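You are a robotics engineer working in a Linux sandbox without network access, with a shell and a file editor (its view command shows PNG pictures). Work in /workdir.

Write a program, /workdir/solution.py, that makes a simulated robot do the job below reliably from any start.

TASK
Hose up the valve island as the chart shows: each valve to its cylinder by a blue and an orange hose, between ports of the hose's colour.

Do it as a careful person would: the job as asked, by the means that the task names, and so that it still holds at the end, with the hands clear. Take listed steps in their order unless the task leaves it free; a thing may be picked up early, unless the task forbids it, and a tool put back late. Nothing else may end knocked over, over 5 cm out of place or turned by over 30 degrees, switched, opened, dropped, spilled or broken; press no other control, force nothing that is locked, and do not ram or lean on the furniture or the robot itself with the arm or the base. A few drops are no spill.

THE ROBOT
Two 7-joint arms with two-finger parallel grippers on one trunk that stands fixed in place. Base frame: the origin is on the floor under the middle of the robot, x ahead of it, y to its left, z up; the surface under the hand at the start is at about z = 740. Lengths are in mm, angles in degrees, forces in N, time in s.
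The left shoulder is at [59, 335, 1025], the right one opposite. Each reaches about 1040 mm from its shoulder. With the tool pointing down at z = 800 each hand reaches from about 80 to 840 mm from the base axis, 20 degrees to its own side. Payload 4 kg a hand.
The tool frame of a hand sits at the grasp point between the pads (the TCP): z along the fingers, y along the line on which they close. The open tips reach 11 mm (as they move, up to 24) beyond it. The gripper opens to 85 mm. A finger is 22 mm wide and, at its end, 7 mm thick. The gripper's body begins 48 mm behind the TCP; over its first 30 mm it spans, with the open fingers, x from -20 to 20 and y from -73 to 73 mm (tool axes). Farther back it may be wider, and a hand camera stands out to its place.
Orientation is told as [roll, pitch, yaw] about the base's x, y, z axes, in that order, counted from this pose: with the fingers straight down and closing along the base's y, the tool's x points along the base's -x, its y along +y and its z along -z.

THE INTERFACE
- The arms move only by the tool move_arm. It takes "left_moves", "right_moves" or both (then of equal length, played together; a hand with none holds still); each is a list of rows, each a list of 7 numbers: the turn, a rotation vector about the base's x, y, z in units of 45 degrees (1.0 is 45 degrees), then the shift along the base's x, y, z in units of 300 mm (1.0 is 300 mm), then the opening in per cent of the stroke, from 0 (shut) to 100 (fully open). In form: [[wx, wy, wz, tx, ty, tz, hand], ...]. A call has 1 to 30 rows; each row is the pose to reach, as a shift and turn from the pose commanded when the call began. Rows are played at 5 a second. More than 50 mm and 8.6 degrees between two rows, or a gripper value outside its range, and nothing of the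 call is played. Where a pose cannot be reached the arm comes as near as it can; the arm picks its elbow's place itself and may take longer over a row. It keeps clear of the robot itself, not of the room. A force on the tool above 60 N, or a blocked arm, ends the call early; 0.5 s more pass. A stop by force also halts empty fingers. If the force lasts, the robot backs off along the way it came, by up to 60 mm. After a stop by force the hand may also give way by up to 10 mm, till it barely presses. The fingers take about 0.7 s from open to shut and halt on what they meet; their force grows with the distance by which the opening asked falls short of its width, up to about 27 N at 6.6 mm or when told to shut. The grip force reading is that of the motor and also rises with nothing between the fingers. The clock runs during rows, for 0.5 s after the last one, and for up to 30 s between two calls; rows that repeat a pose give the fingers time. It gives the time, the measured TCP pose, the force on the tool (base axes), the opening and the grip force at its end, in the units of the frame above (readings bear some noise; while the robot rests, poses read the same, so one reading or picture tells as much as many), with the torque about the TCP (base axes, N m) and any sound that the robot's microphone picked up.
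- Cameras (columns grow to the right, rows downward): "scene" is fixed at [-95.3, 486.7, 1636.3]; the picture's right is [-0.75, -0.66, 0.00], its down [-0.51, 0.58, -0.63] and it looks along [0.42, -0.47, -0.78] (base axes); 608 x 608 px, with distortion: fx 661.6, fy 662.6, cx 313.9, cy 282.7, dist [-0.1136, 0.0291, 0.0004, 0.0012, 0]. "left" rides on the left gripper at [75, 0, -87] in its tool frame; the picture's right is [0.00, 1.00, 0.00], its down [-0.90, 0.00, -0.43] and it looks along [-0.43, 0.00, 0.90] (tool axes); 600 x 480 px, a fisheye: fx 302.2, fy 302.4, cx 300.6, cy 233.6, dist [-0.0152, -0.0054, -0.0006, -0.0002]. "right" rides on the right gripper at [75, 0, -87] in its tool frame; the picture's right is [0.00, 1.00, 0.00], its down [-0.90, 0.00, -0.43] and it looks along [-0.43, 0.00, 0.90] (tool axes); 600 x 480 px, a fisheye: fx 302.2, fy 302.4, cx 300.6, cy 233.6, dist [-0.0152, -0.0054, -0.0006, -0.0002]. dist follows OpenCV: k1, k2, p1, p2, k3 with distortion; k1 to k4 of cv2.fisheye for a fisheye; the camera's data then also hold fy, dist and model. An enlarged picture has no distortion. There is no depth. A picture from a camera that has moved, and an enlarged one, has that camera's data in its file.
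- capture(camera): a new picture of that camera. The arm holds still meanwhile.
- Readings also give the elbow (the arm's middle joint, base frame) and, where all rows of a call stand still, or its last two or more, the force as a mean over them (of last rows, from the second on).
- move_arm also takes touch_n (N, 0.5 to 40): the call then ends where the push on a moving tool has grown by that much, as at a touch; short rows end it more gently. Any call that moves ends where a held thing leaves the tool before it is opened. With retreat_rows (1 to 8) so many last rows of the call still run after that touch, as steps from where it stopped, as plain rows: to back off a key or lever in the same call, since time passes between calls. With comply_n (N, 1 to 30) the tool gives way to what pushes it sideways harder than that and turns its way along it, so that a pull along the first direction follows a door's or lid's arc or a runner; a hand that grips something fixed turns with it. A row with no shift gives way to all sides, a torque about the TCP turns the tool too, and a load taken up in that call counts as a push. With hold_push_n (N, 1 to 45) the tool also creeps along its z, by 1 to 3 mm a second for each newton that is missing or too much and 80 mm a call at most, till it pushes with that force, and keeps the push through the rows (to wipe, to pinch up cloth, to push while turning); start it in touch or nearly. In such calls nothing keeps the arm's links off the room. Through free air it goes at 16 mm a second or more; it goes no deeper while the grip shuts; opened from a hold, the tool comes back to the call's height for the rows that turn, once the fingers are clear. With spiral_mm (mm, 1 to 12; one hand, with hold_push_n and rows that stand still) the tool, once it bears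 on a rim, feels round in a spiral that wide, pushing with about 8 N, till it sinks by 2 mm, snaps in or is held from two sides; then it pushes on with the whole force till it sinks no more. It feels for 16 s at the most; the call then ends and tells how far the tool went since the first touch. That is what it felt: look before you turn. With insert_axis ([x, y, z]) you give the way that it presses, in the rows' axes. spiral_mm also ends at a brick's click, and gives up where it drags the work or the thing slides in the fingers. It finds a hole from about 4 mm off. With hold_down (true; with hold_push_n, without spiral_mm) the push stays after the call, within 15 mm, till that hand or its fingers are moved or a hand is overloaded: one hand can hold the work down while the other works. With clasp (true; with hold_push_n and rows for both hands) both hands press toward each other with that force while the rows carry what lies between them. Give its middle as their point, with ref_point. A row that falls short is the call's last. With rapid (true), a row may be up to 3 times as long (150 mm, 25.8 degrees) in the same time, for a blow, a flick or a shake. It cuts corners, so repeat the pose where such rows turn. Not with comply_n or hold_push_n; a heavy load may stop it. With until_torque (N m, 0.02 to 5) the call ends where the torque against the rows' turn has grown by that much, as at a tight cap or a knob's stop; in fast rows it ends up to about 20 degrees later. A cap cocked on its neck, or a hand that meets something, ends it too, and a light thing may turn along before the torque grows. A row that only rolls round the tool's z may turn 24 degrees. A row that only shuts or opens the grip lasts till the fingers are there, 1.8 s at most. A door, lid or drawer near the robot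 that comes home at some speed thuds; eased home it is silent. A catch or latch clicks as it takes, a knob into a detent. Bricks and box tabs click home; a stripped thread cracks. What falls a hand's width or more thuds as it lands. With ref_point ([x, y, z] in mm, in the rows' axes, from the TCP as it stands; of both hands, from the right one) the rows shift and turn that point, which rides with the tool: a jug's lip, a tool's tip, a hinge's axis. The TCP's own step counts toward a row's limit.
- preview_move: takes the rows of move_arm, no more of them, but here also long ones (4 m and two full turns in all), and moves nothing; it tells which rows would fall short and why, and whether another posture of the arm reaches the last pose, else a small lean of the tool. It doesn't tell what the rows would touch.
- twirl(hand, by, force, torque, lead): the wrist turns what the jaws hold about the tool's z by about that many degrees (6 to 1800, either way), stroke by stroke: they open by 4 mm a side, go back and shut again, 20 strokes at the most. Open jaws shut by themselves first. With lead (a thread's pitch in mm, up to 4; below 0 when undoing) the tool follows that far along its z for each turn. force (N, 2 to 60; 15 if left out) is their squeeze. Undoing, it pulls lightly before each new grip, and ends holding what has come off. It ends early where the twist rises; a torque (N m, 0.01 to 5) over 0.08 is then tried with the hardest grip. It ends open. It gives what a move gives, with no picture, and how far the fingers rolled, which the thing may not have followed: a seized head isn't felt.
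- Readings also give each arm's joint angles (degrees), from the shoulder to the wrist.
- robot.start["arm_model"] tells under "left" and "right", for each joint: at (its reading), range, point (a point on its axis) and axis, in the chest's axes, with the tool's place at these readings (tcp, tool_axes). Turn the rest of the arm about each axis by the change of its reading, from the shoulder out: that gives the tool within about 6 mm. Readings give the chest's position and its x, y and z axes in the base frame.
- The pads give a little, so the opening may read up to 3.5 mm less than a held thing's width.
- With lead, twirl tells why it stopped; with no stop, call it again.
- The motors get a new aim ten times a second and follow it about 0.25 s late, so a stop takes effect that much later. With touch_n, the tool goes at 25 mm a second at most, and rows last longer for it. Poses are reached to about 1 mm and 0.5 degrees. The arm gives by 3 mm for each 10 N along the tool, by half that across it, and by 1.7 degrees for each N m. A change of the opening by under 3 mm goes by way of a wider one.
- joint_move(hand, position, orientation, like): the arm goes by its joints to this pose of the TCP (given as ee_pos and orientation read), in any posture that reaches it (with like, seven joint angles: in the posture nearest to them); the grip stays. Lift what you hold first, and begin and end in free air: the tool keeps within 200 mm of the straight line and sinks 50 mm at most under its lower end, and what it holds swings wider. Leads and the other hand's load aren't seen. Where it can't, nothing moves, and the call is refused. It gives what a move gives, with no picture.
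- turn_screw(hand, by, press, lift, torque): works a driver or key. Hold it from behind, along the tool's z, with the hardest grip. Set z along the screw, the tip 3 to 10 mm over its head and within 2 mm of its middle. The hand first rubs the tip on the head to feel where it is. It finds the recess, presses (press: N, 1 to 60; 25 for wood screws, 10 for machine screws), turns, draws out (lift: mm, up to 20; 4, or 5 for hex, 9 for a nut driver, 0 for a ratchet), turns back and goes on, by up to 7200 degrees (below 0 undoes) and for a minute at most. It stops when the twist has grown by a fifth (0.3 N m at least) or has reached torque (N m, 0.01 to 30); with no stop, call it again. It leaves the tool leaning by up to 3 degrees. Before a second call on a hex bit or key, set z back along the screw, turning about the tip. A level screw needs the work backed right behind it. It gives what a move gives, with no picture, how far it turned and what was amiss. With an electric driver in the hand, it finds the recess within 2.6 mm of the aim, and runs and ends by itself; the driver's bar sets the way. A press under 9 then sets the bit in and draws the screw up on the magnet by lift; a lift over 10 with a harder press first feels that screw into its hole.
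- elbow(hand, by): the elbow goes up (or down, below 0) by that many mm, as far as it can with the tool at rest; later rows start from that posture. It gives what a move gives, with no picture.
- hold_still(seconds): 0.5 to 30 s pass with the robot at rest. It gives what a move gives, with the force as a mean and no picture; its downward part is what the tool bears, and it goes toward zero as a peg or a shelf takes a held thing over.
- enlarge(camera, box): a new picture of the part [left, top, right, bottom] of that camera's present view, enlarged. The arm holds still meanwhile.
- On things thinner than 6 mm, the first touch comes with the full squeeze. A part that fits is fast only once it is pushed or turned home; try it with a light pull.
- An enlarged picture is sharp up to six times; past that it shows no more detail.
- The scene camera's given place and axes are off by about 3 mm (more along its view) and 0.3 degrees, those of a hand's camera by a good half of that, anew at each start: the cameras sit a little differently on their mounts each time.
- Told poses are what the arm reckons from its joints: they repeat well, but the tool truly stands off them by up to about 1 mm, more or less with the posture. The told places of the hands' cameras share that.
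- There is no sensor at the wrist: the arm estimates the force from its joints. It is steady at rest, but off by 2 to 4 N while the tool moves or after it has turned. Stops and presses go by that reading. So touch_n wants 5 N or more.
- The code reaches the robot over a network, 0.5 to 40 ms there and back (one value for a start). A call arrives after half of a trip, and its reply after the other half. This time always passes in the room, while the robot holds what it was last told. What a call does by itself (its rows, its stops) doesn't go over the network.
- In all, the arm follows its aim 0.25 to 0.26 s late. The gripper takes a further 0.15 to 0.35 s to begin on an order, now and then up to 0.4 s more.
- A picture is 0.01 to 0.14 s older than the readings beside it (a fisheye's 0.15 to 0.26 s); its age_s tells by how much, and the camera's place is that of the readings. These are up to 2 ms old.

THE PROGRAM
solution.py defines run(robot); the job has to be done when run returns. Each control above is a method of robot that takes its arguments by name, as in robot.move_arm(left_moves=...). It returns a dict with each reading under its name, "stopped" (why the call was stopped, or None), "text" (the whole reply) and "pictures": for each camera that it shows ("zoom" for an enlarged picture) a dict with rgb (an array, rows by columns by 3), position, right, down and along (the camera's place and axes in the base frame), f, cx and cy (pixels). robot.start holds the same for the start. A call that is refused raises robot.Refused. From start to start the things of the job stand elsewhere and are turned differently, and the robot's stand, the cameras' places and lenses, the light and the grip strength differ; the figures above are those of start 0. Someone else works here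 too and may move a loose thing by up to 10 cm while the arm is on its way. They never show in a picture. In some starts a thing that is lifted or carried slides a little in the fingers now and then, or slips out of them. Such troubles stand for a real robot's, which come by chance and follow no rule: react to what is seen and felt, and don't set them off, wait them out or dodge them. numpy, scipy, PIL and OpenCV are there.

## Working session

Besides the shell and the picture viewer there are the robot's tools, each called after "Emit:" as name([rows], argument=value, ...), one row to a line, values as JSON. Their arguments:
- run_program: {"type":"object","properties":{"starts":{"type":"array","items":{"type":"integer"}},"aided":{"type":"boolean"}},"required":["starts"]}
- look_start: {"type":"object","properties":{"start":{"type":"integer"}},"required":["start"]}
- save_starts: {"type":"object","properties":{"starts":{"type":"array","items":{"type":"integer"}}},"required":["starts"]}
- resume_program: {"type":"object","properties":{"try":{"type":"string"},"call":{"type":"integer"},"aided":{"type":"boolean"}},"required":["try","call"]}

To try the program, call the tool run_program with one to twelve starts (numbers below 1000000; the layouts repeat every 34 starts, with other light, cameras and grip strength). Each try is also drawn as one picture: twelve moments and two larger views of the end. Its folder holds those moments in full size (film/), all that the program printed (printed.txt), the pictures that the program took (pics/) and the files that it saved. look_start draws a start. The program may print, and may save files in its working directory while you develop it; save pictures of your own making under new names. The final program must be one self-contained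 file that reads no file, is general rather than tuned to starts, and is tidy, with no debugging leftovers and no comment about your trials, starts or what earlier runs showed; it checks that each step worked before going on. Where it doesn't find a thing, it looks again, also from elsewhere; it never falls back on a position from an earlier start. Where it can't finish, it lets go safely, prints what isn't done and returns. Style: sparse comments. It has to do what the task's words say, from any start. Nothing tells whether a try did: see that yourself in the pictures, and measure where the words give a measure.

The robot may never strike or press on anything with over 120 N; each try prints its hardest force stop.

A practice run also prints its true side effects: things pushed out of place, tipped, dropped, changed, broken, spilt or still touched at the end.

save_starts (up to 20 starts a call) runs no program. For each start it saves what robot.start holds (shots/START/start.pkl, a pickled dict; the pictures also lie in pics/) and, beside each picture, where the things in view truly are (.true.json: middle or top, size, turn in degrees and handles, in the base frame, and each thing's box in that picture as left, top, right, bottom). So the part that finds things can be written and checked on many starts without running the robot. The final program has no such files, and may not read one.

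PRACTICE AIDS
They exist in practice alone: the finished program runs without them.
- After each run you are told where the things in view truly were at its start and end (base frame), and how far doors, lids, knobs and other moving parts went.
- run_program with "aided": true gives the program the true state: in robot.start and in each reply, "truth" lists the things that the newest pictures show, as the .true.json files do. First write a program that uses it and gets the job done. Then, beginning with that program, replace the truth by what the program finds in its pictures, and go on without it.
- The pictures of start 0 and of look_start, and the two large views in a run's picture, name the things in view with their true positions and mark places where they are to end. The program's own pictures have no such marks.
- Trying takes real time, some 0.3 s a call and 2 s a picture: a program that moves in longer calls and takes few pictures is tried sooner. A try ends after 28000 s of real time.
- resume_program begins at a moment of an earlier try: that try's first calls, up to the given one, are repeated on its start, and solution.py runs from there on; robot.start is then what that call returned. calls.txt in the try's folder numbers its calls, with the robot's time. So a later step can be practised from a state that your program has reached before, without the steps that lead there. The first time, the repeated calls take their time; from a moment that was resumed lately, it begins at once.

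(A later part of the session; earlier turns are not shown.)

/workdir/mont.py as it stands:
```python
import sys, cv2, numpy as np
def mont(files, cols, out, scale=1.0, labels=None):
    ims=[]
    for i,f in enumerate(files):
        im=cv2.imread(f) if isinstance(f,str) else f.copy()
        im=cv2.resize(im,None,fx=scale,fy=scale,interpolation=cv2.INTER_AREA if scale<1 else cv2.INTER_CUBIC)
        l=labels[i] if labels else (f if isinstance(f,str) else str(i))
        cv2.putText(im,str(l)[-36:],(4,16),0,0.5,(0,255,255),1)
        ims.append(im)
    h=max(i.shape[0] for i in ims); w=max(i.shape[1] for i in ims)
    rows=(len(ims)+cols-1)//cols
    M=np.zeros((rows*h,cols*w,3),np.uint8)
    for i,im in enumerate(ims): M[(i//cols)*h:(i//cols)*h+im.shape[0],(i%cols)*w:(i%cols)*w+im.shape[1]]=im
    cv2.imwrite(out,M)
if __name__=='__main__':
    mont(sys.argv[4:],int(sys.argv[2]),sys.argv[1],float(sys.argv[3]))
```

```bash
cd /workdir && cat src/e_plugs.py
```

```text
class Plug:
    """A plug by the middle of its body and its axis, which points to the tip."""

    def __init__(self, colour, centre, axis, resting=True, outlines=(), misfit=0.0):
        self.colour, self.centre, self.axis = colour, centre, axis
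        self.resting, self.outlines, self.misfit = resting, list(outlines), misfit

    @property
    def tail(self):
        return self.centre - (BODY / 2 + COLLAR) * self.axis


def disc(radius):
    n = int(radius)
    return (np.hypot(*np.mgrid[-n:n + 1, -n:n + 1]) <= radius).astype(np.uint8)


def direction(azimuth, elevation):
    return heading(azimuth) * np.cos(np.radians(elevation)) + UP * np.sin(np.radians(elevation))


def body_corners(x, across=CORNERS):
    """The corners of a plug's body, from its middle, azimuth, elevation and roll; the rear ones come first."""
    axis, side = direction(x[3], x[4]), heading(x[3] + 90)
    angles = np.radians(np.arange(30, 360, 60) + x[5])[:, None]
    spokes = np.cos(angles) * side + np.sin(angles) * direction(x[3], x[4] + 90)
    return np.vstack([x[:3] + end * (BODY / 2 - BEVEL + cut) * axis + (across / 2 - 1.15 * cut) * spokes
                      for end in (-1, 1) for cut in (0.0, BEVEL)])


def held_marks(x):
    """The body's corners, its width being x[6], and then the ends of the collar's two edges as seen from the back."""
    axes = np.array([direction(x[3], x[4]), heading(x[3] + 90), direction(x[3], x[4] + 90)])
    base, end = -BODY / 2, -BODY / 2 - COLLAR
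    marks = np.array([(base, 1.5, 4.0), (base, -1.5, 4.0), (end, -1.2, 2.0), (end, 1.2, 2.0)])
    return np.vstack([body_corners(x, x[6]), x[:3] + marks @ axes])


class Outline:
    """The body of a plug near centre as one view shows it, in mm across the line of sight."""

    WAYS = np.array([heading(a)[:2] for a in range(0, 360, 15)])
    SIZE, HALF = 0.25, 112

    def __init__(self, view, colour, centre):
        self.view, self.colour, self.centre = view, colour, centre
        self.sight, self.range = unit(centre - view.origin), norm(centre - view.origin)
        right = unit(np.cross(view.axes[1], self.sight))
        self.plane = np.array([right, np.cross(self.sight, right)])
        self.blur = np.clip(self.range / 330, 0.45, 1.4)
        steps = np.arange(-self.HALF, self.HALF + 1) * self.SIZE
        points = centre + np.stack(np.meshgrid(steps, steps), -1) @ self.plane
        other = "blue" if colour == "orange" else "orange"
        mask, across = ((view.sample(view.tint(c), points) > 0.5).astype(np.uint8) for c in (colour, other))
        across = cv2.dilate(across, disc(1.2 / self.SIZE))
        mask |= cv2.morphologyEx(mask, cv2.MORPH_CLOSE, disc(4.5 / self.SIZE)) & across
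        core = cv2.morphologyEx(mask, cv2.MORPH_OPEN, disc(4.5 / self.SIZE))
        labels = cv2.connectedComponents(core)[1]
        near = labels[self.HALF - 24:self.HALF + 25, self.HALF - 24:self.HALF + 25]
        self.found = bool(near.any() and view.shows(centre, 15))
        if self.found:
            body = (labels == np.bincount(near[near > 0]).argmax()).astype(np.uint8)
            body = cv2.dilate(body, disc(1.3 / self.SIZE)) & mask
            spots = (np.argwhere(body)[:, ::-1] - self.HALF) * self.SIZE
            self.extent = (spots @ self.WAYS.T).max(0) + 0.3
            self.middle = centre + spots.mean(0) @ self.plane
            self.full = max(np.median(view.sample(view.chroma(colour), points[body > 0][::7])), 0.1)

    def project(self, corners):
        rays = corners - self.view.origin
        return (rays * (self.range / (rays @ self.sight))[:, None]) @ self.plane.T

    def rough_error(self, corners):
        return (self.project(corners) @ self.WAYS.T).max(0) - self.extent

    def edges(self, corners, reach):
        """Looks across the model's outline for the body's edge; gives the samples' errors as a function."""
        spots = self.project(corners)
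        hull = cv2.convexHull(spots[:24].astype(np.float32), returnPoints=False).ravel()
        sides = list(zip(hull, np.roll(hull, -1)))
        if len(spots) > 24:
            sides = [side for side in sides if max(side) >= 12] + 3 * [(25, 24), (27, 26)]
        mixes, normals, pick = [], [], np.eye(len(spots))
        for i, j in sides:
            n = int(norm(spots[j] - spots[i]) / (0.9 * self.blur))
            mixes += [pick[i] + (pick[j] - pick[i]) * k / n for k in range(1, n)]
            normals += [unit(spots[j] - spots[i])[::-1] * [1, -1]] * (n - 1)
        mixes, normals = np.array(mixes), np.array(normals)
        offsets = np.arange(-reach - 1.2 * self.blur, reach + 1.2 * self.blur, self.blur / 6)
        at = self.centre + ((mixes @ spots)[:, None] + normals[:, None] * offsets[:, None]) @ self.plane
        fall = -np.gradient(self.view.sample(self.view.chroma(self.colour), at), axis=1) / self.full
        liking = (np.abs(offsets) <= reach) * (1 - 0.3 * np.abs(offsets) / reach)
        peak = offsets[(ndimage.gaussian_filter1d(fall, 1.5) * liking).argmax(1)]
        fall = np.maximum(fall, 0) ** 2 * (np.abs(offsets - peak[:, None]) < self.blur)
        edge = ((mixes @ spots) * normals).sum(1) + fall @ offsets / (fall.sum(1) + 1e-9)
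        trust = np.clip(np.sqrt(fall).sum(1) / 0.35 - 0.4, 0, 1)
        return lambda moved: ((mixes @ self.project(moved)) * normals).sum(1) - edge, trust


def refine(outlines, shape, x):
    """Fits the numbers x, from which shape makes a body's corners, to the edges; also gives the share of edge missed."""
    x, blur = np.append(x, 0.0), np.mean([o.blur for o in outlines])
    # The last number lets two views disagree across the plane of their lines of sight.
    slack = np.array([[0.5], [-0.5]]) * unit(np.cross(outlines[0].sight, outlines[-1].sight))
    for reach in (3.0, 3.0, 2.0, 1.5 * blur, blur, blur, blur):
        functions, trust = zip(*(o.edges(shape(x[:-1]) + x[-1] * s, reach) for o, s in zip(outlines, slack)))
        errors = [np.concatenate([f(shape(y[:-1]) + y[-1] * s) for f, s in zip(functions, slack)])
                  for y in x + 0.01 * np.eye(len(x) + 1, len(x), -1)]
        slope = (np.array(errors[1:]) - errors[0]).T / 0.01
        weight = np.concatenate(trust) / (1 + (errors[0] / (0.25 * reach)) ** 2) ** 2
        x -= np.linalg.solve(slope.T @ (slope * weight[:, None]) + 0.002 * np.eye(len(x)), slope.T @ (weight * errors[0]))
    return x[:-1], 1 - np.mean(np.concatenate(trust) / (1 + (errors[0] / (0.5 * blur)) ** 2))


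def fit_plug(colour, outlines, centre, table):
    """The plug that has these outlines; one that nearly rests on the table is taken to do so."""
    tries = [np.array([*centre, a, e, 0.0]) for e in (0, 15, 35, 55, 75) for a in range(0, 360, 15 + e // 3)]
    tries.sort(key=lambda x: sum(np.abs(o.rough_error(body_corners(x))).sum() for o in outlines))
    lying = next(x for x in tries if x[4] == 0)
    fits = [refine(outlines, body_corners, x) for x in [lying] + [x for x in tries if x[4]][:2]]
    x, misfit = min(fits, key=lambda fit: fit[1] + abs(fit[0][4]) / 500)
    resting = x[2] - table - FLATS / 2 < 4 + 2 * outlines[0].blur and abs(x[4]) < 22
    dbg_raw = x
    if resting:
        tilt = x[4] * (abs(x[4]) > 7 * max(outlines[0].blur / 0.7, 1))
        z = table + FLATS / 2 + 0.1 * abs(tilt)
        y = refine(outlines, lambda y: body_corners(np.array([*y[:2], z, y[2], tilt, 0])), x[[0, 1, 3]])[0]
        x = np.array([*y[:2], z, y[2], tilt])
    plug = Plug(colour, x[:3], direction(x[3], x[4]), resting, outlines, misfit)
    plug.dbg_raw = dbg_raw
    plug.axis = plug.axis * tip_side(plug)
    return plug


def tip_side(plug):
    """1 if the plug's axis points to its steel stem, -1 if to its hose."""
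    if abs(plug.axis[2]) > 0.8:
        return -np.sign(plug.axis[2])
    along = BODY / 2 + np.linspace(COLLAR + 1.0, STEM - 1.0, 6)
    ends = plug.centre + np.array([1, -1])[:, None, None] * along[:, None] * plug.axis
    front, back = np.mean([o.view.sample(o.view.tint(plug.colour), ends).mean(1) for o in plug.outlines], 0)
    return 1 if back > front else -1


def blob_rays(view, colour, grid, z):
    """Lines of sight to coloured patches that are thicker than a hose."""
    mask = (view.sample(view.tint(colour), grid.points(z)) > 0.5).astype(np.uint8)
    depth = cv2.GaussianBlur(cv2.distanceTransform(mask, cv2.DIST_L2, 5), (0, 0), 1.5) * grid.size
    outlines = [Outline(view, colour, grid.point(*at, z)) for at in peaks(depth, 4.3, int(20 / grid.size))]
    middles = []
    for outline in outlines:
        if outline.found and all(norm(outline.middle - m) > 7 for m in middles):
            middles.append(outline.middle)
    return [unit(m - view.origin) for m in middles]


def find_plugs(views, grid, table):
    """The plugs that two views show, in whatever pose."""
    plugs = []
    for colour in ("blue", "orange"):
        rays = [blob_rays(view, colour, grid, table + FLATS / 2) for view in views]
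        matches = []
        for (i, a), (j, b) in itertools.product(*map(enumerate, rays)):
            s, t = np.linalg.lstsq(np.column_stack([a, -b]), views[1].origin - views[0].origin, rcond=None)[0]
            p, q = views[0].origin + s * a, views[1].origin + t * b
            if norm(p - q) < 5 and -8 < p[2] - table < 190:
                matches.append((abs(p[2] - table - FLATS / 2), i, j, (p + q) / 2))
        used = set()
        for _, i, j, centre in sorted(matches, key=lambda m: m[0]):
            if (0, i) in used or (1, j) in used:
                continue
            outlines = [Outline(view, colour, centre) for view in views]
            if all(o.found for o in outlines):
                plug = fit_plug(colour, outlines, centre, table)
                if plug.misfit < 0.6:
                    plugs.append(plug)
                    used |= {(0, i), (1, j)}
    return plugs


def shared_tint(views, colour, points):
    """The tint at these points in the views that show them, the weakest counting most; -1 if none does."""
    tints = np.array([np.where(v.shows(points), v.sample(v.tint(colour), points), np.nan) for v in views])
    seen = np.isfinite(tints)
    tints = np.minimum(np.where(seen, tints, 0) / 0.65, 1)
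    mean = tints.sum(0) / np.maximum(seen.sum(0), 1)
    return np.where(seen.any(0), 0.5 * mean + 0.5 * np.where(seen, tints, 1).min(0), -1.0)


def trace_hose(views, plug, table):
    """Follows a plug's hose through space; gives its points and their tints."""
    step, width = 5.0, 600
    bends = np.array([[0.0, 0.0]] + [r * heading(a + 100 * r)[:2] for r in (0.06, 0.17, 0.33) for a in range(0, 360, 45)])
    at = plug.tail + np.array(list(itertools.product((-1.0, 0.0, 1.0), (-1.0, 0.0, 1.0), (-2.0, 0.0, 2.0))))
    way, cost, history = np.tile(-plug.axis, (len(at), 1)), np.zeros(len(at)), []
    for _ in range(int(HOSE / step)):
        side = unit(np.cross(way, UP + [0.01, 0.0, 0.0]))
        ways = unit(way[:, None] + bends @ np.stack([side, np.cross(side, way)], 1))
        places = at[:, None] + step * ways
        tint = shared_tint(views, plug.colour, places)
        costs = cost[:, None] + np.where(tint < 0, 0.45, 1 - tint) + np.minimum(8 * norm(bends) ** 2, 1.4 * norm(bends))
        costs += np.maximum(table + 1 - places[..., 2], 0) / 5 + (places[..., 2] - table) / 3000
        order = np.argsort(costs.ravel())[:8 * width]
        cells = np.round(np.hstack([places.reshape(-1, 3)[order] / [2, 2, 4], ways.reshape(-1, 3)[order] / 0.15]))
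        keep = order[np.sort(np.unique(cells @ np.pi ** np.arange(0, 12, 2), return_index=True)[1])[:width]]
        at, way, cost = places.reshape(-1, 3)[keep], ways.reshape(-1, 3)[keep], costs.ravel()[keep]
        history.append((at, keep // len(bends), tint.ravel()[keep]))
    line, tints, i = [], [], 0
    for at, parents, tint in history[::-1]:
        line.insert(0, at[i])
        tints.insert(0, tint[i])
        i = parents[i]
    return np.array(line), np.array(tints)


def without(points, plug, hose=None):
    """Those of the points that lie off the plug and, if it is given, off its hose and that hose's other plug."""
    off, axis = level(points - plug.centre), unit(level(plug.axis))
    keep = (np.abs(off @ axis) > BODY / 2 + 3) | (np.abs(off @ np.cross(UP, axis)) > CORNERS / 2 + 2)
    if hose is not None and len(points):
        keep &= cKDTree(hose[:, :2]).query(points[:, :2])[0] > 5
        keep &= norm(level(points - far_end(hose))) > 22
    return points[keep]


def far_end(hose):
    return hose[-1] + (COLLAR + BODY / 2) * unit(hose[-1] - hose[-4])


class Sight:
    """What pairs of views show: the loose plugs, and the hoses on the table as a cloud of points."""

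    def __init__(self, bench):
        self.bench, self.views, self.plugs, self.clutter = bench, [], [], np.zeros((0, 3))

    def add(self, views, spot, radius, heights=(2.5,)):
        bench = self.bench
        self.views += views
        grid = Grid(spot, bench.ahead, (-radius, radius), (-radius, radius), 1.0)
        ports = bench.pairs.reshape(-1, 3)
        for plug in find_plugs(views, grid, bench.table):
            off = plug.centre - ports
            in_port = (norm(off[:, :2]) < 12) & (off[:, 2] < 8 + 20 * (abs(plug.axis[2]) > 0.7))
            twin = next((p for p in self.plugs if norm(p.centre - plug.centre) < 11), None)
            plug.range = norm(level(plug.centre - spot))
            if not in_port.any() and (twin is None or plug.range < twin.range):
                self.plugs = [p for p in self.plugs if p is not twin] + [plug]

        def in_view(points):
            return views[0].shows(points) & views[1].shows(points) & (np.abs((points - spot) @ bench.axes[:2].T) < radius).all(-1)

        clouds = []
        for points in (grid.points(bench.table + height) for height in heights):
            tint = np.maximum(shared_tint(views, "blue", points), shared_tint(views, "orange", points))
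            clouds.append(points[in_view(points) & (tint > 0.8)])
        self.clutter = np.vstack([self.clutter] + clouds)
        bench.clutter = np.vstack([bench.clutter[~in_view(bench.clutter)], clouds[0]])
        return self

    def obstacles(self, plug):
        """Balls (x, y, z, radius) for all but this plug."""
        points = without(self.clutter, plug)
        balls = [[*(p.centre + t * p.axis), r] for p in self.plugs if norm(p.centre - plug.centre) > 11
                 for t, r in ((-16, 4), (-6, 8), (6, 8), (16, 3.5), (22, 3.5))]
        return np.vstack([np.column_stack([points, np.ones(len(points))]), np.reshape(balls, (-1, 4))])

    def hindrance(self, plug):
        """The cost of taking up this plug as it lies."""
        room = finger_room(SLANTED[0].pose(plug.centre, unit(plug.axis + 1e-3)), self.obstacles(plug), 24)
        return 2 * max(4 - room, 0) + 8 * (not plug.resting)
```

```bash
cd /workdir && sed -n 1,290p src/h_job.py
```

```text
class Task(SimpleNamespace):
    """One way to take a plug somewhere: cost, hand, posture, hold, plug, and where to."""

    cramped = False


def cheapest(tasks):
    return min(filter(None, tasks), key=lambda task: task.cost, default=None)


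class Job:
    def __init__(self, robot):
        self.rig = Rig(robot)
        self.plan = Planner(self.rig)
        self.bench, self.known_landings, self.failed, self.lying, self.loose = None, {}, [], [], {}

    def use(self, hand):
        if not self.plan.park(HANDS[hand == "left"]):
            raise GiveUp("the idle arm cannot be taken out of the way")

    def set_up(self):
        rig, plan = self.rig, self.plan
        views = [View(rig.robot.start["pictures"][h]) for h in HANDS]
        pairs = find_port_pairs(views, TABLE + BLOCK_HEIGHT)
        plan.choose_parking()
        for spot, hand in itertools.product(((600, -130), (500, 0), (650, -280)), HANDS[::-1]):
            if len(pairs) == 6:
                break
            self.use(hand)
            target = np.array([*spot, TABLE])
            if plan.view_from(hand, [target + [-150 - 50 * k, 0, 480] for k in range(3)], target):
                views.append(rig.look(hand))
                pairs = max(find_port_pairs(views[-1:], TABLE + BLOCK_HEIGHT),
                            find_port_pairs(views, TABLE + BLOCK_HEIGHT), key=lambda p: len(p) == 6)
        if len(pairs) != 6:
            raise GiveUp("the ports were not found")
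        bench = plan.bench = Bench(pairs)
        middle, views = bench.local(pairs[:, 0])[:, 1].mean(), []
        for hand in HANDS[::-1]:
            self.use(hand)
            s = SIDE[hand]
            for aim, (ahead, left, z), yaw in ((90, (-30, 100, 230), 180), (60, (-110, 140, 200), 90),
                                               (0, (-60, 150, 210), 240), (40, (-130, 20, 210), 30)):
                eyes = [bench.world(ahead - 40 * k, middle + (left + 50 * k) * s, bench.top + z + 15 * k) for k in range(4)]
                if plan.view_from(hand, eyes, bench.world(20, middle + aim * s, bench.top), yaw * s + np.array([0, 30, -30])):
                    views.append((hand, rig.look(hand)))
        pairs, rig.fix, counts = calibrate(views, pairs)
        self.bench = plan.bench = Bench(pairs)
        dbg("bench", self.bench.origin, self.bench.table, counts)

    def look_at(self, sight, spot, across, radius=195.0):
        """Adds two views of the spot to the sight, from eyes that lie apart in the direction across."""
        bench, spot = self.bench, level(spot) + self.bench.table * UP
        busy = [h for h in HANDS if not self.plan.is_parked(h) and spot[1] * SIDE[h] > -150]
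        near = "left" if spot[1] > 0 else "right"
        middle = np.array([np.clip(spot[0], 330, bench.origin[0] - 20), spot[1], bench.table + 400])
        for hand in dict.fromkeys(busy + [near, HANDS[near == "left"]]):
            self.use(hand)
            views = []
            for eye in (middle - 60 * across, middle + 60 * across):
                toward = unit(np.array([330, 250 * SIDE[hand], eye[2]]) - middle)
                if self.plan.view_from(hand, [eye + 60 * k * toward for k in range(4)], spot):
                    views.append(self.rig.look(hand, spot, radius))
            if len(views) == 2:
                return sight.add(views, spot, radius - 5)
        return sight

    def setback(self, hand, task):
        """The cost of a task's likeness to those that have failed."""
        cost = 0
        for old in self.failed:
            if norm(old.plug.centre - task.plug.centre) < 25 and (old.port is None) == (task.port is None):
                alike = old.hand == hand and old.port == task.port
                cost += 3 + 8 * old.cramped + 3 * alike + 3 * (alike and old.hold is task.hold and old.lean == task.lean)
        return cost

    def best(self, tasks):
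        """The best of the tasks, which take one plug by one hold and lift it alike, with its arm; or None."""
        first, found = tasks[0], []
        hold = first.hold
        beginning = [raised(hold.pose(first.plug.centre, first.axis), h) for h in (200, 90, 0, 35)] + hold.path(first.lift)
        endings = [self.ending(task) for task in tasks]
        for hand in HANDS:
            choice = self.plan.choose(hand, 26.0, beginning, endings, [t.cost + self.setback(hand, t) for t in tasks])
            if choice:
                cost = choice[0] + 0.5 * self.plan.is_parked(hand)
                found.append(Task(**{**vars(tasks[choice[1]]), "cost": cost, "hand": hand, "posture": choice[2]}))
        return cheapest(found)

    def ending(self, task):
        """The poses of a task that follow the lift."""
        path = task.hold.path(task.way)
        return path + (task.hold.insertion(self.bench.port(task.port), task.back) if task.port else [raised(path[-1], 160)])

    def best_slanted(self, tasks):
        """The best of the tasks by the steeper hold or, where that serves badly, by the flatter one."""
        found = None
        for extra, hold in zip((0, 2), SLANTED):
            if tasks and (found is None or found.cost > min(t.cost for t in tasks) + 4):
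                found = cheapest([found, self.best([Task(**{**vars(t), "cost": t.cost + extra, "hold": hold}) for t in tasks])])
        return found

    def plan_first(self, plug, tail, goals):
        """The best way to lift a loose hose and to put this plug into a port; goals are (cost, ports, resting place)."""
        bench, tasks = self.bench, []
        lift = hoist(bench, plug, tail)
        for (cost, (port, other), rest), lean in itertools.product(goals, LEANS):
            back, inward = turn(UP, lean) @ -bench.ahead, unit(level(bench.port(port) - rest))
            # Turned this way round, the plug twists the hose by as much as the second plug will untwist it.
            twist = bench.side(port, other) * wrap(bearing(inward) - bearing(back))
            if 0 < twist < 160:
                for way in lay_down(bench, lift[-1][-1], rest, inward):
                    way = way + [stand_up(bench, way[-1][-1], bench.port(port), back)]
                    tasks.append(Task(cost=cost + (twist / 100) ** 2 + (lean / 60) ** 2, plug=plug, axis=plug.axis,
                                      lift=lift, way=way, port=port, lean=lean, back=back, rest=rest))
        return self.best_slanted(tasks)

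    def plan_second(self, plug, first, second, cost=0.0):
        """The best way to put the free plug of the hose that sits in the first port into the second."""
        bench, tasks = self.bench, []
        inward = level(bench.port(first) - plug.centre)
        lift = level(plug.centre) + unit(inward) * max(norm(inward) - 260, 0) + (bench.table + 110) * UP, plug.axis
        for lean in LEANS:
            back = turn(UP, lean) @ -bench.ahead
            swing = wrap(bearing(back) - bearing(plug.axis))
            tasks.append(Task(cost=cost + (swing / 90) ** 2 + (lean / 45) ** 2, plug=plug, axis=plug.axis, lift=[[lift]],
                              way=[stand_up(bench, lift, bench.port(second), back)], port=second, lean=lean, back=back))
        return self.best_slanted(tasks)

    def landings(self, first, second):
        """Places for the free plug of a hose that sits in the first port, and the costs of taking it on to the second."""
        bench, anchor, side = self.bench, self.bench.port(first), self.bench.side(first, second)
        if (first, second) not in self.known_landings:
            angles, filled = np.arange(-66, 67, 6), bench.filled
            ways = np.array([turn(UP, -side * a) @ -bench.ahead for a in angles])
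            places, costs = level(anchor) + TETHER * ways, np.full(len(ways), 15.0)
            bench.filled = filled | {first}
            offside = (np.maximum(np.abs(bench.local(places)[:, 0] + 178) - 30, 0) / 15) ** 2
            for i in np.flatnonzero(offside < 20):
                # The hose draws a plug that is let go a little back, and its twist turns it.
                centre = places[i] - 12 * ways[i] + (bench.table + FLATS / 2) * UP
                task = self.plan_second(Plug(first[1], centre, turn(UP, 20 * side) @ ways[i]), first, second)
                costs[i] = min(task.cost if task else np.inf, 15.0)
            bench.filled = filled
            self.known_landings[first, second] = places, ndimage.gaussian_filter1d(costs, 0.8) + offside + ((90 - angles) / 90) ** 2, angles
            dbg("  landings", first, costs)
        return self.known_landings[first, second]

    def plan_shift(self, plug, pivot, places, costs):
        """The best way to lay the plug down at one of the places, with its hose toward the pivot."""
        bench, here = self.bench, level(plug.centre)
        costs = costs + norm(places - here) / 150 + 5 * (norm(places - here) < 30)
        axis, height = unit(level(plug.axis) + 1e-3 * bench.left), max(bench.table + 85, plug.centre[2] + 45)
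        ways = []
        for i in best_apart(costs, places, 5, 35):
            middle, end = (here + places[i]) / 2, unit(level(places[i] - pivot))
            middle += min(-130 - bench.local(middle)[0], 0) * bench.ahead
            ways.append((costs[i], places[i], [[(middle + height * UP, unit(axis + end)), (places[i] + (bench.table + 85) * UP, end)],
                                               [(places[i] + (bench.table + FLATS / 2 + 0.5) * UP, end)]]))
        return cheapest(self.best([Task(cost=cost, hold=hold, plug=plug, axis=axis, lift=[[(here + height * UP, axis)]], way=way,
                                        port=None, lean=0, rest=rest) for cost, rest, way in ways]) for hold in UPRIGHT)

    def look_closely(self, task):
        """From over the plug, two views across it; gives the sight and the plug as it lies now."""
        rig, plug, views, slanted = self.rig, task.plug, [], task.hold in SLANTED
        p, r = raised(task.hold.pose(plug.centre, task.axis), 90 if slanted else 130)
        for shift in (-28, 28):
            if rig.move(task.hand, [(p + shift * r[:, 1], r)]):
                return None, None
            views.append(rig.look(task.hand, plug.centre, 65))
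        sight = Sight(self.bench).add(views, plug.centre, 62, (2.5, 14.0) if slanted else (2.5,))
        same = [q for q in sight.plugs if q.colour == plug.colour and norm(q.centre - plug.centre) < 15]
        return sight, next((q for q in same if not slanted or q.axis @ plug.axis > 0.9), None)

    def grasp(self, task):
        """Shuts the fingers on the task's plug and lifts it; gives the pose in which it was taken, or None."""
        rig, hand, hold, slanted = self.rig, task.hand, task.hold, task.hold in SLANTED
        self.use(hand)
        rig.opening[hand] = 85.0
        if not self.plan.go(hand, raised(hold.pose(task.plug.centre, task.axis), 200), task.posture):
            return dbg("cannot go")
        sight, plug = self.look_closely(task)
        if plug is None:
            return dbg("not there")
        pose, obstacles = hold.pose(plug.centre, plug.axis if slanted else task.axis), sight.obstacles(plug)
        ways = list(itertools.product((0.0,) if slanted else (0.0, 4.0), (32.0, 27.0, 22.0)))
        rooms = [finger_room(raised(pose, up), obstacles, opening) for up, opening in ways]
        dbg("close", plug.resting, plug.dbg_raw[2:], plug.centre - task.plug.centre, np.array(rooms))
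        if slanted and max(rooms) < -0.5:
            task.cramped = True
            return dbg("no room")
        if len(self.failed) < 8 and not rig.can_follow(hand, [pose] + hold.path(task.lift) + self.ending(task)):
            return dbg("would fall short")
        up, rig.opening[hand] = ways[int(np.argmax(np.minimum(rooms, 0.4)))]
        stop = rig.move(hand, [raised(pose, 16)]) or rig.move(hand, [raised(pose, up)], step=4, touch_n=8)
        taken = rig.pose(hand)
        if stop:
            dbg("descent", stop, taken[0] - pose[0])
        if taken[0][2] - pose[0][2] < (3 if slanted else 6):
            rig.grip(hand, 0.0)
            if abs(rig.width(hand) - 15) < (2.5 if slanted else 7.5) and rig.move(hand, [raised(taken, 30)], step=15) is None:
                return taken
        dbg("bad grip", rig.width(hand))
        self.let_go(hand, taken)
        return None

    def holds(self, hand, least=7.5):
        return self.rig.opening[hand] == 0 and self.rig.width(hand) > least

    def let_go(self, hand, pose):
        """Lowers what the hand holds to the pose, opens and rises."""
        rig = self.rig
        if self.holds(hand, PINCHED):
            rig.move(hand, [raised(pose, 1)], step=10, touch_n=8)
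        rig.grip(hand, 27.0)
        if rig.pose(hand)[0][2] < self.bench.top:
            rig.move(hand, [raised(rig.pose(hand), 60)])
        self.withdraw(hand)

    def withdraw(self, hand):
        """Takes the open hand up and toward the robot, away from the hoses."""
        rig, bench = self.rig, self.bench
        p, r = rig.pose(hand)
        upright = Rotation.align_vectors([-UP], [r[:, 2]])[0].as_matrix() @ r
        ahead, left, _ = bench.local(p)
        left -= r[:, 2] @ bench.left * 40
        ways = [[(bench.world(min(ahead, v), left, p[2] + 50), r), (bench.world(min(ahead, v), left, max(bench.table + z, p[2])), turned)]
                for z in (260, 190) for v in (-90, -60, -30, 100) for turned in (upright, r)]
        costs = self.plan.direct(hand, ways)[0] + 0.3 * np.arange(len(ways))
        stop = rig.move(hand, ways[int(np.argmin(costs))] if np.isfinite(costs.min()) else [(p + 40 * UP - 80 * r[:, 2], r)])
        if stop or not np.isfinite(costs.min()):
            dbg("withdraw", stop, costs)

    def carry(self, hand, legs, passed):
        """Takes the held plug along the legs and notes the poses passed; tells whether it got to the end."""
        for leg in legs:
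            stop = self.rig.glide(hand, leg)
            if stop or not self.holds(hand):
                dbg("CARRY STOP", stop, self.rig.width(hand), self.bench.local(self.rig.pose(hand)[0]))
                return False
            passed += leg
        return True

    def put_back(self, hand, passed):
        """Takes the plug back along the poses passed, to where it was picked up."""
        if self.holds(hand, PINCHED):
            self.rig.move(hand, passed[:0:-1], step=25, swing=6)
        self.let_go(hand, passed[0])

    def shift(self, task):
        """Lays the task's plug down at its new place."""
        dbg("SHIFT", task.hand, self.bench.local(task.plug.centre), self.bench.local(task.rest), task.cost)
        taken = self.grasp(task)
        self.failed.append(task)
        if taken is None:
            return
        *legs, (down,) = [task.hold.path([leg]) for leg in task.lift + task.way]
        passed = [taken, raised(taken, 30)]
        if self.carry(task.hand, legs + [[raised(down, 15)]], passed):
            self.let_go(task.hand, down)
        else:
            self.put_back(task.hand, passed)

    def in_hand(self, task, hold):
        """The hold as the hand's camera shows it; the given one where the picture is unclear."""
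        (p, r), planned = self.rig.pose(task.hand), task.hold
        centre, axes = p + r @ planned.centre, planned.axes @ r.T
        outline = Outline(self.rig.look(task.hand, centre + 12 * axes[0], 42), task.plug.colour, centre)
        if not outline.found:
            dbg("in hand: nothing")
            return hold
        x = [*(axes @ (outline.middle - centre)), 0, 0, CORNERS]
        x, misfit = refine([outline], lambda x: centre + held_marks(np.insert(x, 4, 0)) @ axes, x)
        dbg("in hand", x, misfit, self.rig.width(task.hand))
        # The camera looks along the plug's back, so that it tells little about a shift in that direction.
        seen = Hold(planned.centre + [x[0], x[1], 0.4 * (x[2] - 2)] @ planned.axes, planned.axis, planned.back)
        return seen if misfit < 0.3 and (hold is planned or norm(seen.centre - hold.centre) > 2) else hold

    def press_home(self, task, middle, unloaded):
        """Lets go of a plug that is in its port and presses on its shoulders with the fingertips."""
        rig, hand = self.rig, task.hand
        tips, top = Hold(CORNER, task.hold.axis, task.hold.back), level(middle) + (self.bench.top + BODY) * UP - task.back
        over = tips.pose(top + 9 * UP, -UP, task.back)
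        rig.grip(hand, 27.0)
        rig.move(hand, [over], step=10)
        rig.grip(hand, 9.5)
        rig.bear_down(hand, over[1], unloaded, 24.0)
        dbg("thumb at", rig.pose(hand)[0] - over[0] + 9 * UP)
```

```bash
cd /workdir && sed -n 290,540p src/h_job.py
```

```text
        dbg("thumb at", rig.pose(hand)[0] - over[0] + 9 * UP)
        rig.move(hand, [raised(rig.pose(hand), 6)])

    def seat(self, task, hold):
        """From over the task's port, puts the held plug in and lets go of it; tells whether it snapped in."""
        rig, hand, port = self.rig, task.hand, self.bench.port(task.port)
        rig.sounds = ""

        def middle():
            return rig.pose(hand)[0] + rig.pose(hand)[1] @ hold.centre

        def entered():
            return middle()[2] - port[2] - BODY / 2 < STEM - 4.5

        for spiral in (5, 8):
            hold = self.in_hand(task, hold)
            _, high, low, seated, away = hold.insertion(port, task.back)
            if rig.move(hand, [high, low], step=8, touch_n=12) is None:
                unloaded = rig.force(hand)
                stop = rig.move(hand, [raised(seated, 2)], step=3, touch_n=7)
                dbg("touch", rig.pose(hand)[0] - seated[0], rig.force(hand) - unloaded, str(stop)[25:60])
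                if self.holds(hand) and not entered():
                    rig.call("move_arm", **{hand + "_moves": rig.rows(hand, [rig.pose(hand)] * 5)},
                             hold_push_n=9, spiral_mm=spiral, insert_axis=[0, 0, -1])
                    dbg("felt", (rig.pose(hand)[0] - seated[0]) @ np.array([task.back, np.cross(UP, task.back), UP]).T, rig.sounds, rig.width(hand))
                if entered():
                    break
            if not self.holds(hand):
                return False
            rig.move(hand, [raised(rig.pose(hand), high[0][2] - rig.pose(hand)[0][2])], step=8)
        else:
            return False
        if self.holds(hand):
            rig.bear_down(hand, seated[1], unloaded, 18.0)
            dbg("seated at", hold.axes @ ((port - rig.pose(hand)[0]) @ rig.pose(hand)[1] - task.hold.centre))
        if "snap" not in rig.sounds:
            self.press_home(task, port, unloaded)
        if "snap" not in rig.sounds:
            return False
        self.bench.filled.add(task.port)
        rig.grip(hand, 27.0)
        rig.move(hand, [raised(away, rig.pose(hand)[0][2] - seated[0][2])], step=15)
        self.withdraw(hand)
        return True

    def take_out(self, task):
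        """From near the task's port, takes the plug that is in it back to where it was picked up."""
        rig, hand = self.rig, task.hand
        _, high, _, seated, away = task.hold.insertion(self.bench.port(task.port), task.back)
        if not self.holds(hand, PINCHED):
            rig.grip(hand, 27.0)
            rig.move(hand, [away], step=15)
            rig.move(hand, [raised(seated, 2)], step=10, touch_n=15)
            rig.grip(hand, 0.0)
            dbg("take out", rig.width(hand))
            rig.move(hand, [high], step=8)
        self.bench.filled.discard(task.port)
        self.put_back(hand, task.passed)

    def plug_in(self, task):
        """Does the task; tells whether the plug then sits in its port."""
        hand, taken = task.hand, self.grasp(task)
        self.failed.append(task)
        if taken is None:
            return False
        task.passed, hold = [taken, raised(taken, 30)], self.in_hand(task, task.hold)
        if self.carry(hand, [hold.path([leg]) for leg in task.lift + task.way], task.passed):
            task.before_port = task.passed[-1], self.rig.joints(hand)
            if self.carry(hand, [hold.insertion(self.bench.port(task.port), task.back)[:2]], task.passed):
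                if self.seat(task, hold):
                    observe(self, "done")
                    self.failed.pop()
                    return True
                observe(self, "not seated")
                self.take_out(task)
                return False
        self.put_back(hand, task.passed)
        observe(self, "failed")
        return False

    def survey(self, colour):
        """Looks over the table until it has seen the plugs of all loose hoses, or at least those of the colour."""
        sight, side = Sight(self.bench), 1 if colour == "blue" else -1
        spots = [(-125, 450), (-125, 150), (-125, -150), (-125, -450), (130, 400), (130, 0), (130, -400)]
        for k, (ahead, left) in enumerate(spots):
            self.look_at(sight, self.bench.world(ahead, left * side - 20, 0), self.bench.ahead)
            missing = {c: 2 * n - sum(p.colour == c for p in sight.plugs) for c, n in self.loose.items()}
            if k >= 1 and max(missing.values()) <= 0 or k >= 3 and missing[colour] <= 0:
                break
        return sight

    def plan_draw(self, sight, spot, own):
        """The best way to draw a hose that lies near the spot away by its far plug; own is the hose to leave."""
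        bench, tasks = self.bench, []
        for plug in sight.plugs:
            if not plug.resting or not 190 < norm(level(plug.centre - spot)) < 410 or norm(own - plug.centre).min() < 30:
                continue
            hose = trace_hose(sight.views, plug, bench.table)[0]
            gap = norm(level(np.vstack([hose, far_end(hose)]) - spot)).min()
            ahead, left, _ = bench.local(plug.centre)
            goal = np.clip(bench.local(spot)[1] + np.sign(left) * (HANGING + 90), -600, 600)
            if gap < ROOM + 8 and abs(goal) > abs(left) + 40:
                places = np.array([bench.world(v, goal, 0) for v in range(-230, -30, 20)])
                costs = crowding(places, without(bench.clutter, plug, hose)) + np.abs(bench.local(places)[:, 0] - ahead) / 30
                tasks.append(self.plan_shift(plug, spot, places, costs + gap / 10))
        return cheapest(tasks)

    def first_end(self, ports):
        """Puts one plug of a loose hose into one of the two ports; gives the task that did."""
        bench, colour, draws = self.bench, ports[0][1], 0
        for _ in range(12):
            sight, options = self.survey(colour), []
            self.lying = [p for p in sight.plugs if p.colour == colour]
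            for plug in self.lying:
                hose, goals = trace_hose(sight.views, plug, bench.table)[0], []
                for order in (ports, ports[::-1]):
                    places, costs, angles = self.landings(*order)
                    costs = costs + crowding(places, without(bench.clutter, plug, hose)) + 50 * (angles < 10)
                    goals += [(sight.hindrance(plug) + costs[i], order, places[i]) for i in best_apart(costs, places, 2, 50)]
                options.append((min(goal[0] for goal in goals), plug, hose, goals))
            if not options:
                raise GiveUp(f"no loose {colour} hose was found")
            task = None
            for least, plug, hose, goals in sorted(options, key=lambda option: option[0]):
                if task is None or task.cost > least + 3:
                    new = self.plan_first(plug, far_end(hose), goals)
                    dbg("  cand", bench.local(plug.centre), least, new and new.cost)
                    task = cheapest([task, new])
            if task and task.cost < 30:
                hose = next(option[2] for option in options if option[1] is task.plug)
                others = without(bench.clutter, task.plug, hose)
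                room = clearance(task.rest, others)
                dbg("LEAD", task.hand, task.port, bench.local(task.plug.centre), "rest", bench.local(task.rest), "room", room, "back", bearing(task.back), task.cost, SLANTED.index(task.hold))
                draw = draws < 3 and room < ROOM and self.plan_draw(sight, task.rest, hose)
                if draw:
                    draws += 1
                    self.shift(draw)
                elif self.plug_in(task):
                    bench.clutter = others
                    return task
            else:
                places = np.array([bench.world(v, u, 0) for v in (-150, -190) for u in range(-480, 481, 30)])
                task = cheapest(self.plan_shift(plug, hose[len(hose) // 2], places,
                                                crowding(places, without(bench.clutter, plug, hose)))
                                for _, plug, hose, _ in options)
                if task is None:
                    raise GiveUp(f"no loose {colour} hose lies within reach")
                self.shift(task)
        raise GiveUp(f"no {colour} plug could be put in")

    def find_free_end(self, first, expected, alone):
        """The loose plug whose hose leads to the first port, with that hose and the sight; None if in doubt."""
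        bench, sight, anchor = self.bench, Sight(self.bench), self.bench.port(first)
        top = anchor + (BODY + COLLAR) * UP
        around = [anchor + v * bench.ahead + u * bench.left for v in (-170, 70) for u in (-140, 140)]
        spots = [expected + 0.3 * (anchor - expected)] + sorted(around, key=lambda p: norm(p - expected))
        for spot, limit in zip(spots, (3, 5, 5, 5, 7)):
            self.look_at(sight, spot, unit(np.cross(spot - anchor, UP)))
            found = []
            for plug in sight.plugs:
                if plug.colour == first[1] and norm(plug.tail - top) < HOSE:
                    hose, tint = trace_hose(sight.views, plug, bench.table)
                    miss = norm(hose[-12:] - top).min()
                    flat = tint.mean() > 0.85 and hose[:, 2].max() < bench.table + 25
                    old = any(norm(plug.centre - p.centre) < 12 and plug.axis @ p.axis > 0.9 for p in self.lying)
                    doubt = min(miss, 150) / 50 + 3 * flat + 4 * old + norm(level(plug.centre - expected)) / 100
                    found.append((0 if alone else doubt, plug, hose))
                    dbg("  cand", bench.local(plug.centre), plug.axis, plug.resting, norm(level(plug.centre - top)), miss, tint.mean(), hose[:, 2].max(),
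                        "off", norm(level(plug.centre - expected)), "doubt", doubt)
            found.sort(key=lambda f: f[0])
            if found and found[0][0] < limit and all(f[0] > found[0][0] + 1.5 for f in found[1:]):
                return *found[0][1:], sight
        return None

    def second_end(self, first, second, expected, alone):
        """Puts the free plug of the hose that sits in the first port into the second; tells whether it did."""
        bench = self.bench
        for _ in range(7):
            found = self.find_free_end(first, expected, alone)
            if found is None:
                return False
            plug, hose, sight = found
            bench.clutter = without(bench.clutter, plug, hose)
            task = self.plan_second(plug, first, second, sight.hindrance(plug))
            if task is None or task.cost > 10:
                places, costs, _ = self.landings(first, second)
                anchor = level(bench.port(first))
                places = np.vstack([anchor + (places - anchor) * k for k in (1.0, 0.93, 0.86)])
                costs = np.concatenate([costs, costs + 1, costs + 3]) + 2 * crowding(places, bench.clutter, 42)
                shift = self.plan_shift(plug, anchor, places, costs + 50 * (bench.local(places)[:, 0] > -110))
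                task = task if task and (shift is None or task.cost < shift.cost + 6) else shift
            if task is None:
                return False
            if task.port is None:
                self.shift(task)
                expected = task.rest
                continue
            dbg("TRAIL", task.hand, task.port, "back", bearing(task.back), task.cost, SLANTED.index(task.hold))
            if self.plug_in(task):
                return True
            expected = plug.centre
        return False

    def lay_hose(self, ports):
        """Joins two ports by a loose hose of their colour."""
        colour = ports[0][1]
        for _ in range(3):
            task = self.first_end(ports)
            second = ports[task.port == ports[0]]
            if self.second_end(task.port, second, task.rest, self.loose[colour] == 1):
                self.loose[colour] -= 1
                self.bench.add_arch(*ports)
                self.failed = []
                return
            # Lifting the first plug out again draws the other one free, wherever it lies.
            dbg("START OVER")
            self.use(task.hand)
            self.rig.opening[task.hand] = 27.0
            if not self.plan.go(task.hand, *task.before_port):
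                break
            self.take_out(task)
            self.failed.append(task)
        raise GiveUp(f"the free end of a {colour} hose could not be put in")

    def work(self):
        self.set_up()
        chart = read_chart(self)
        links = sorted(chart, key=lambda link: (link[0] != self.bench.valves[1], -abs(link[0] - link[1])))
        self.loose = {"blue": len(links), "orange": len(links)}
        for colour in ("blue", "orange"):
            for link in links:
                self.lay_hose([(index, colour) for index in link])
        dbg("ALL DONE")


def run(robot):
    job = Job(robot)
    try:
        job.work()
    except GiveUp as reason:
        print("Not done:", reason)
    for hand in HANDS:
        job.plan.park(hand)
```

```bash
cd /workdir && cat dev.py t11.py st.py pics.py; ls runs | tail -30; ls runs/007_start11 runs/007_start11/pics | head -40; ls shots/0 shots/0/pics; cat shots/0/pics/*scene.true.json | head -80
```

```text
import numpy as np, cv2, json, glob, os, pickle
def load(path):
    path=path.replace('.png','')
    d=json.load(open(path+'.json'))
    for k in ('position','right','down','along'): d[k]=np.array(d[k],float)
    d['rgb']=cv2.imread(path+'.png')[:,:,::-1].copy()
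    return d
def save(path,rgb): cv2.imwrite(path,rgb[:,:,::-1] if rgb.ndim==3 else rgb)
def loadlog(run,pics=True):
    d=sorted(glob.glob(f'runs/{run}'))[0]
    L=json.load(open(d+'/log.json'))
    files=sorted((f for f in glob.glob(d+'/pics/*.png') if not os.path.basename(f).startswith('000')),key=lambda f:int(os.path.basename(f).split('_')[0]))
    k=0
    for i,(n,kw,r) in enumerate(L):
        if isinstance(r,dict):
            for c,p in r['pictures'].items():
                if i==0: f=d+f'/pics/000_{c}.png'
                else: f=files[k]; k+=1
                assert f.endswith(c+'.png'),(f,c)
                p['file']=f
                if pics: p['rgb']=cv2.imread(f)[:,:,::-1].copy()
    return L
SRC=['a_base','b_kin','c_ports','d_plan','e_plugs','f_chart','g_hold','h_job']
def code(): return ''.join(open(f'src/{n}.py').read() for n in SRC if os.path.exists(f'src/{n}.py'))
def dbg(*a): print(*a)
def logviews(L,View,fix=None):
    from scipy.spatial.transform import Rotation
    now=dict(L[0][2]); out=[]
    for i,(n,kw,r) in enumerate(L):
        if i==0 or not isinstance(r,dict): continue
        now.update(r)
        if n in('capture','enlarge') and kw['camera']!='scene':
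            h=kw['camera']; tool=(np.array(now[h+'_ee_pos']),Rotation.from_euler('xyz',now[h+'_orientation'],degrees=True).as_matrix()@np.diag([-1,1,-1.]))
            S=L[0][2]; p0=np.array(S[h+'_ee_pos']); r0=Rotation.from_euler('xyz',S[h+'_orientation'],degrees=True).as_matrix()@np.diag([-1,1,-1.]); f=S['pictures'][h]
            pic=dict(list(r['pictures'].values())[0]); pic.update({k:tool[1]@r0.T@f[k] for k in('right','down','along')}); pic['position']=tool[0]+tool[1]@r0.T@(f['position']-p0)
            out.append((i,h,View(pic,tool,fix and fix[h])))
    return out
from dev import *; import time
exec(code()); np.set_printoptions(precision=2,suppress=True,linewidth=200)
def calib(run):
    f=f'tmp/cal_{run}.pkl'
    L=loadlog(run)
    if not os.path.exists(f):
        V=logviews(L,View); cal=[(h,v) for i,h,v in V if v.fisheye][:8]
        import re; org=np.array(re.search(r'bench \[(.*?)\]',open('runs/'+run+'/dbg.txt').read())[1].split(),float); pairs=np.array([[org+[v,u,788.3] for v in (0,40)] for u in (185,38,0,-38,-140,-235)])
        pickle.dump(calibrate(cal,pairs)[:2],open(f,'wb'))
    P,fix=pickle.load(open(f,'rb'))
    return L,Bench(P),{i:v for i,h,v in logviews(L,View,fix)}
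if __name__=='__main__':
  L,b,V=calib('008_start12')
  c=np.array([378,-45.2,747.])
  for CORNERS in (15.4,16.2):
    O=[Outline(V[i],'blue',c) for i in (30,32)]
    for roll in (0,30): print(CORNERS,roll,refine(O,[*c,-89,0,roll]))
    for o in O: print('  single',refine([o],[*c,-89,0,30]))
  ims=[]
  for i in (37,40):
    v=V[i]; p,r=v.tool; H=Hold(); cen=p+r@H.centre; ax=r@H.axis; bk=r@H.back
    print('cam in hold frame',(v.origin-cen)@ax,(v.origin-cen)@bk,(v.origin-cen)@r[:,1])
    s,y=np.meshgrid(np.arange(32,-28,-.07),np.arange(-14,14,.07),indexing='ij')
    im=np.ascontiguousarray(v.sample(v.rgb,cen+s[...,None]*ax+y[...,None]*r[:,1]-3*bk)[...,::-1])
    for k in range(-25,31,5): cv2.putText(im,str(k),(0,int((32-k)/.07)),0,.5,(0,255,255)); cv2.line(im,(0,int((32-k)/.07)),(60,int((32-k)/.07)),(0,255,255))
    ims.append(im)
  for i in (30,32):
    v=V[i]; ax=heading(-89)
    im=np.ascontiguousarray(v.sample(v.rgb,c+s[...,None]*ax+y[...,None]*np.cross(ax,UP))[...,::-1])
    for k in range(-25,31,5): cv2.putText(im,str(k),(0,int((32-k)/.07)),0,.5,(0,255,255)); cv2.line(im,(0,int((32-k)/.07)),(60,int((32-k)/.07)),(0,255,255))
    ims.append(im)
  from mont import mont; mont(ims,4,'tmp/a.png',1)
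# offline state from a run's debug text
from t11 import *
import re,sys,time
def dbgfile(run):
    d='runs/'+run
    return d+'/dbg.txt' if os.path.exists(d+'/dbg.txt') else d+'/printed.txt'
def state(run,call,pics=False):
    L,b,V=calib(run)
    class R: start=L[0][2]; Refused=Exception
    for p in R.start['pictures'].values():
        for k in('position','right','down','along'): p[k]=np.array(p[k])
    job=Job(R); job.plan.choose_parking(); job.bench=job.plan.bench=b
    for n,kw,r in L[1:call+1]:
        if isinstance(r,dict): job.rig.now.update({k:v for k,v in r.items() if k.startswith(HANDS)})
    lead=cur=None
    for l in open(dbgfile(run)):
        m=re.match(r'\[(\d+) ',l)
        if not m or int(m[1])>call: continue
        m=re.search(r'(LEAD|TRAIL) (\w+) \((\d), .(\w+).\)',l)
        if m: cur=(m[1],(int(m[3]),m[4]))
        if 'obs done' in l:
            b.filled.add(cur[1])
            if cur[0]=='LEAD': lead=cur[1]
            else: b.add_arch(lead,cur[1]); lead=None
    job.lead=lead
    return job,L,V
def partner(key): return {1:4,4:1,2:5,5:2,3:0,0:3}[key[0]],key[1]
def shifts(run):
    out=[];c=[]
    for l in open(dbgfile(run)):
        m=re.search(r'cand \[(.*?)\] \[(.*?)\] \w+ \S+ (\S+)',l)
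        if m: c.append((float(m[3]),np.array(m[1].split(),float),np.array(m[2].split(),float)))
        m=re.match(r'\[(\d+) .*(SHIFT|TRAIL)',l)
        if m and c: out.append((int(m[1]),m[2],*min(c,key=lambda x:x[0])[1:]))
        if m or 'LEAD' in l: c=[]
    return out
import sys
from dev import *
from mont import mont
fs=[];lab=[];C={}
for a in sys.argv[4:]:
    s,i=a.split(':'); i=int(i); run=sys.argv[1]+'_start'+s
    if run not in C: C[run]=loadlog(run,False)
    L=C[run]
    while L[i][0] not in('capture','enlarge'): i-=1
    fs.append(list(L[i][2]['pictures'].values())[0]['file']); lab.append(f"{s}:{i} {L[i][1]['camera']}")
mont(fs,int(sys.argv[2]),'tmp/a.png',float(sys.argv[3]),lab)
014_start42
014_start43
014_start44
014_start45
015_start34
015_start35
015_start38
015_start40
015_start45
015_start46
015_start47
015_start48
015_start49
015_start50
015_start51
015_start52
016_start34
017_start34
018_start34
018_start35
018_start38
018_start40
018_start45
018_start46
018_start47
018_start48
018_start49
018_start50
018_start51
018_start52
runs/007_start11:
calls.txt
film
film.png
log.json
pics
printed.txt
solution.py

runs/007_start11/pics:
000_left.json
000_left.png
000_right.json
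000_right.png
000_scene.json
000_scene.png
006_left.json
006_left.png
009_left.json
009_left.png
011_left.json
011_left.png
014_left.json
014_left.png
016_zoom.json
016_zoom.png
018_zoom.json
018_zoom.png
021_zoom.json
021_zoom.png
023_zoom.json
023_zoom.png
027_right.json
027_right.png
030_right.json
030_right.png
032_right.json
032_right.png
035_right.json
035_right.png
shots/0:
pics
start.pkl

shots/0/pics:
000_left.json
000_left.png
000_left.true.json
000_right.json
000_right.png
000_right.true.json
000_scene.json
000_scene.png
000_scene.true.json
{"time_s": 0.0, "things": [{"name": "blue air hose", "centre": [251.0, 132.0, 743.0], "corners": [[233.0, 296.0, 747.0], [257.0, -33.0, 747.0], [257.0, -33.0, 747.0], [233.0, 296.0, 747.0]], "top_z": 747.0, "box": [254, 329, 364, 455]}, {"name": "blue hose plug", "centre": [258.0, -52.0, 747.0], "size": [16.0, 14.0, 43.0], "yaw": 4.0, "tilt": 90, "foot_top_z": [740.0, 753.0], "box": [361, 312, 379, 331]}, {"name": "blue hose plug", "centre": [232.0, 316.0, 747.0], "size": [16.0, 14.0, 43.0], "yaw": 4.0, "tilt": 90, "foot_top_z": [740.0, 753.0]}, {"name": "blue air hose", "centre": [325.0, 200.0, 743.0], "corners": [[317.0, 38.0, 747.0], [317.0, 38.0, 747.0], [326.0, 364.0, 747.0], [326.0, 364.0, 747.0]], "top_z": 747.0, "box": [148, 335, 308, 476]}, {"name": "blue hose plug", "centre": [322.0, 19.0, 747.0], "size": [16.0, 14.0, 43.0], "yaw": 14.0, "tilt": 90, "foot_top_z": [740.0, 753.0], "box": [305, 316, 319, 338]}, {"name": "blue hose plug", "centre": [323.0, 383.0, 747.0], "size": [16.0, 14.0, 43.0], "yaw": 6.0, "tilt": 90, "foot_top_z": [740.0, 753.0], "box": [129, 473, 153, 500]}, {"name": "blue air hose", "centre": [330.0, 168.0, 744.0], "corners": [[276.0, 321.0, 747.0], [368.0, 11.0, 747.0], [368.0, 11.0, 747.0], [276.0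, 321.0, 747.0]], "top_z": 747.0, "box": [246, 309, 295, 369]}, {"name": "blue hose plug", "centre": [369.0, -9.0, 747.0], "size": [16.0, 14.0, 43.0], "yaw": 2.0, "tilt": 90, "foot_top_z": [740.0, 753.0], "box": [293, 294, 311, 312]}, {"name": "blue hose plug", "centre": [275.0, 341.0, 747.0], "size": [16.0, 14.0, 43.0], "yaw": 2.0, "tilt": 90, "foot_top_z": [740.0, 753.0], "box": [173, 476, 196, 499]}, {"name": "orange air hose", "centre": [313.0, -437.0, 743.0], "corners": [[275.0, -276.0, 747.0], [340.0, -600.0, 747.0], [340.0, -600.0, 747.0], [275.0, -276.0, 747.0]], "top_z": 747.0, "box": [439, 140, 500, 239]}, {"name": "orange hose plug", "centre": [271.0, -257.0, 747.0], "size": [16.0, 14.0, 43.0], "yaw": 11.0, "tilt": 90, "foot_top_z": [740.0, 753.0], "box": [428, 238, 440, 256]}, {"name": "orange hose plug", "centre": [344.0, -619.0, 747.0], "size": [16.0, 14.0, 43.0], "yaw": 11.0, "tilt": 90, "foot_top_z": [740.0, 753.0], "box": [497, 130, 506, 142]}, {"name": "orange air hose", "centre": [361.0, -269.0, 744.0], "corners": [[309.0, -113.0, 747.0], [409.0, -427.0, 747.0], [409.0, -427.0, 747.0], [309.0, -113.0, 747.0]], "top_z": 747.0, "box": [368, 166, 427, 283]}, {"name": "orange hose plug", "centre": [307.0, -93.0, 747.0], "size": [16.0, 14.0, 43.0], "yaw": 9.0, "tilt": 90, "foot_top_z": [740.0, 753.0], "box": [355, 282, 370, 300]}, {"name": "orange hose plug", "centre": [415.0, -446.0, 747.0], "size": [16.0, 14.0, 43.0], "yaw": 17.0, "tilt": 90, "foot_top_z": [740.0, 753.0], "box": [423, 154, 433, 168]}, {"name": "orange air hose", "centre": [355.0, -346.0, 743.0], "corners": [[316.0, -507.0, 747.0], [316.0, -507.0, 747.0], [382.0, -183.0, 747.0], [382.0, -183.0, 747.0]], "top_z": 747.0, "box": [362, 166, 486, 241]}]}
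```

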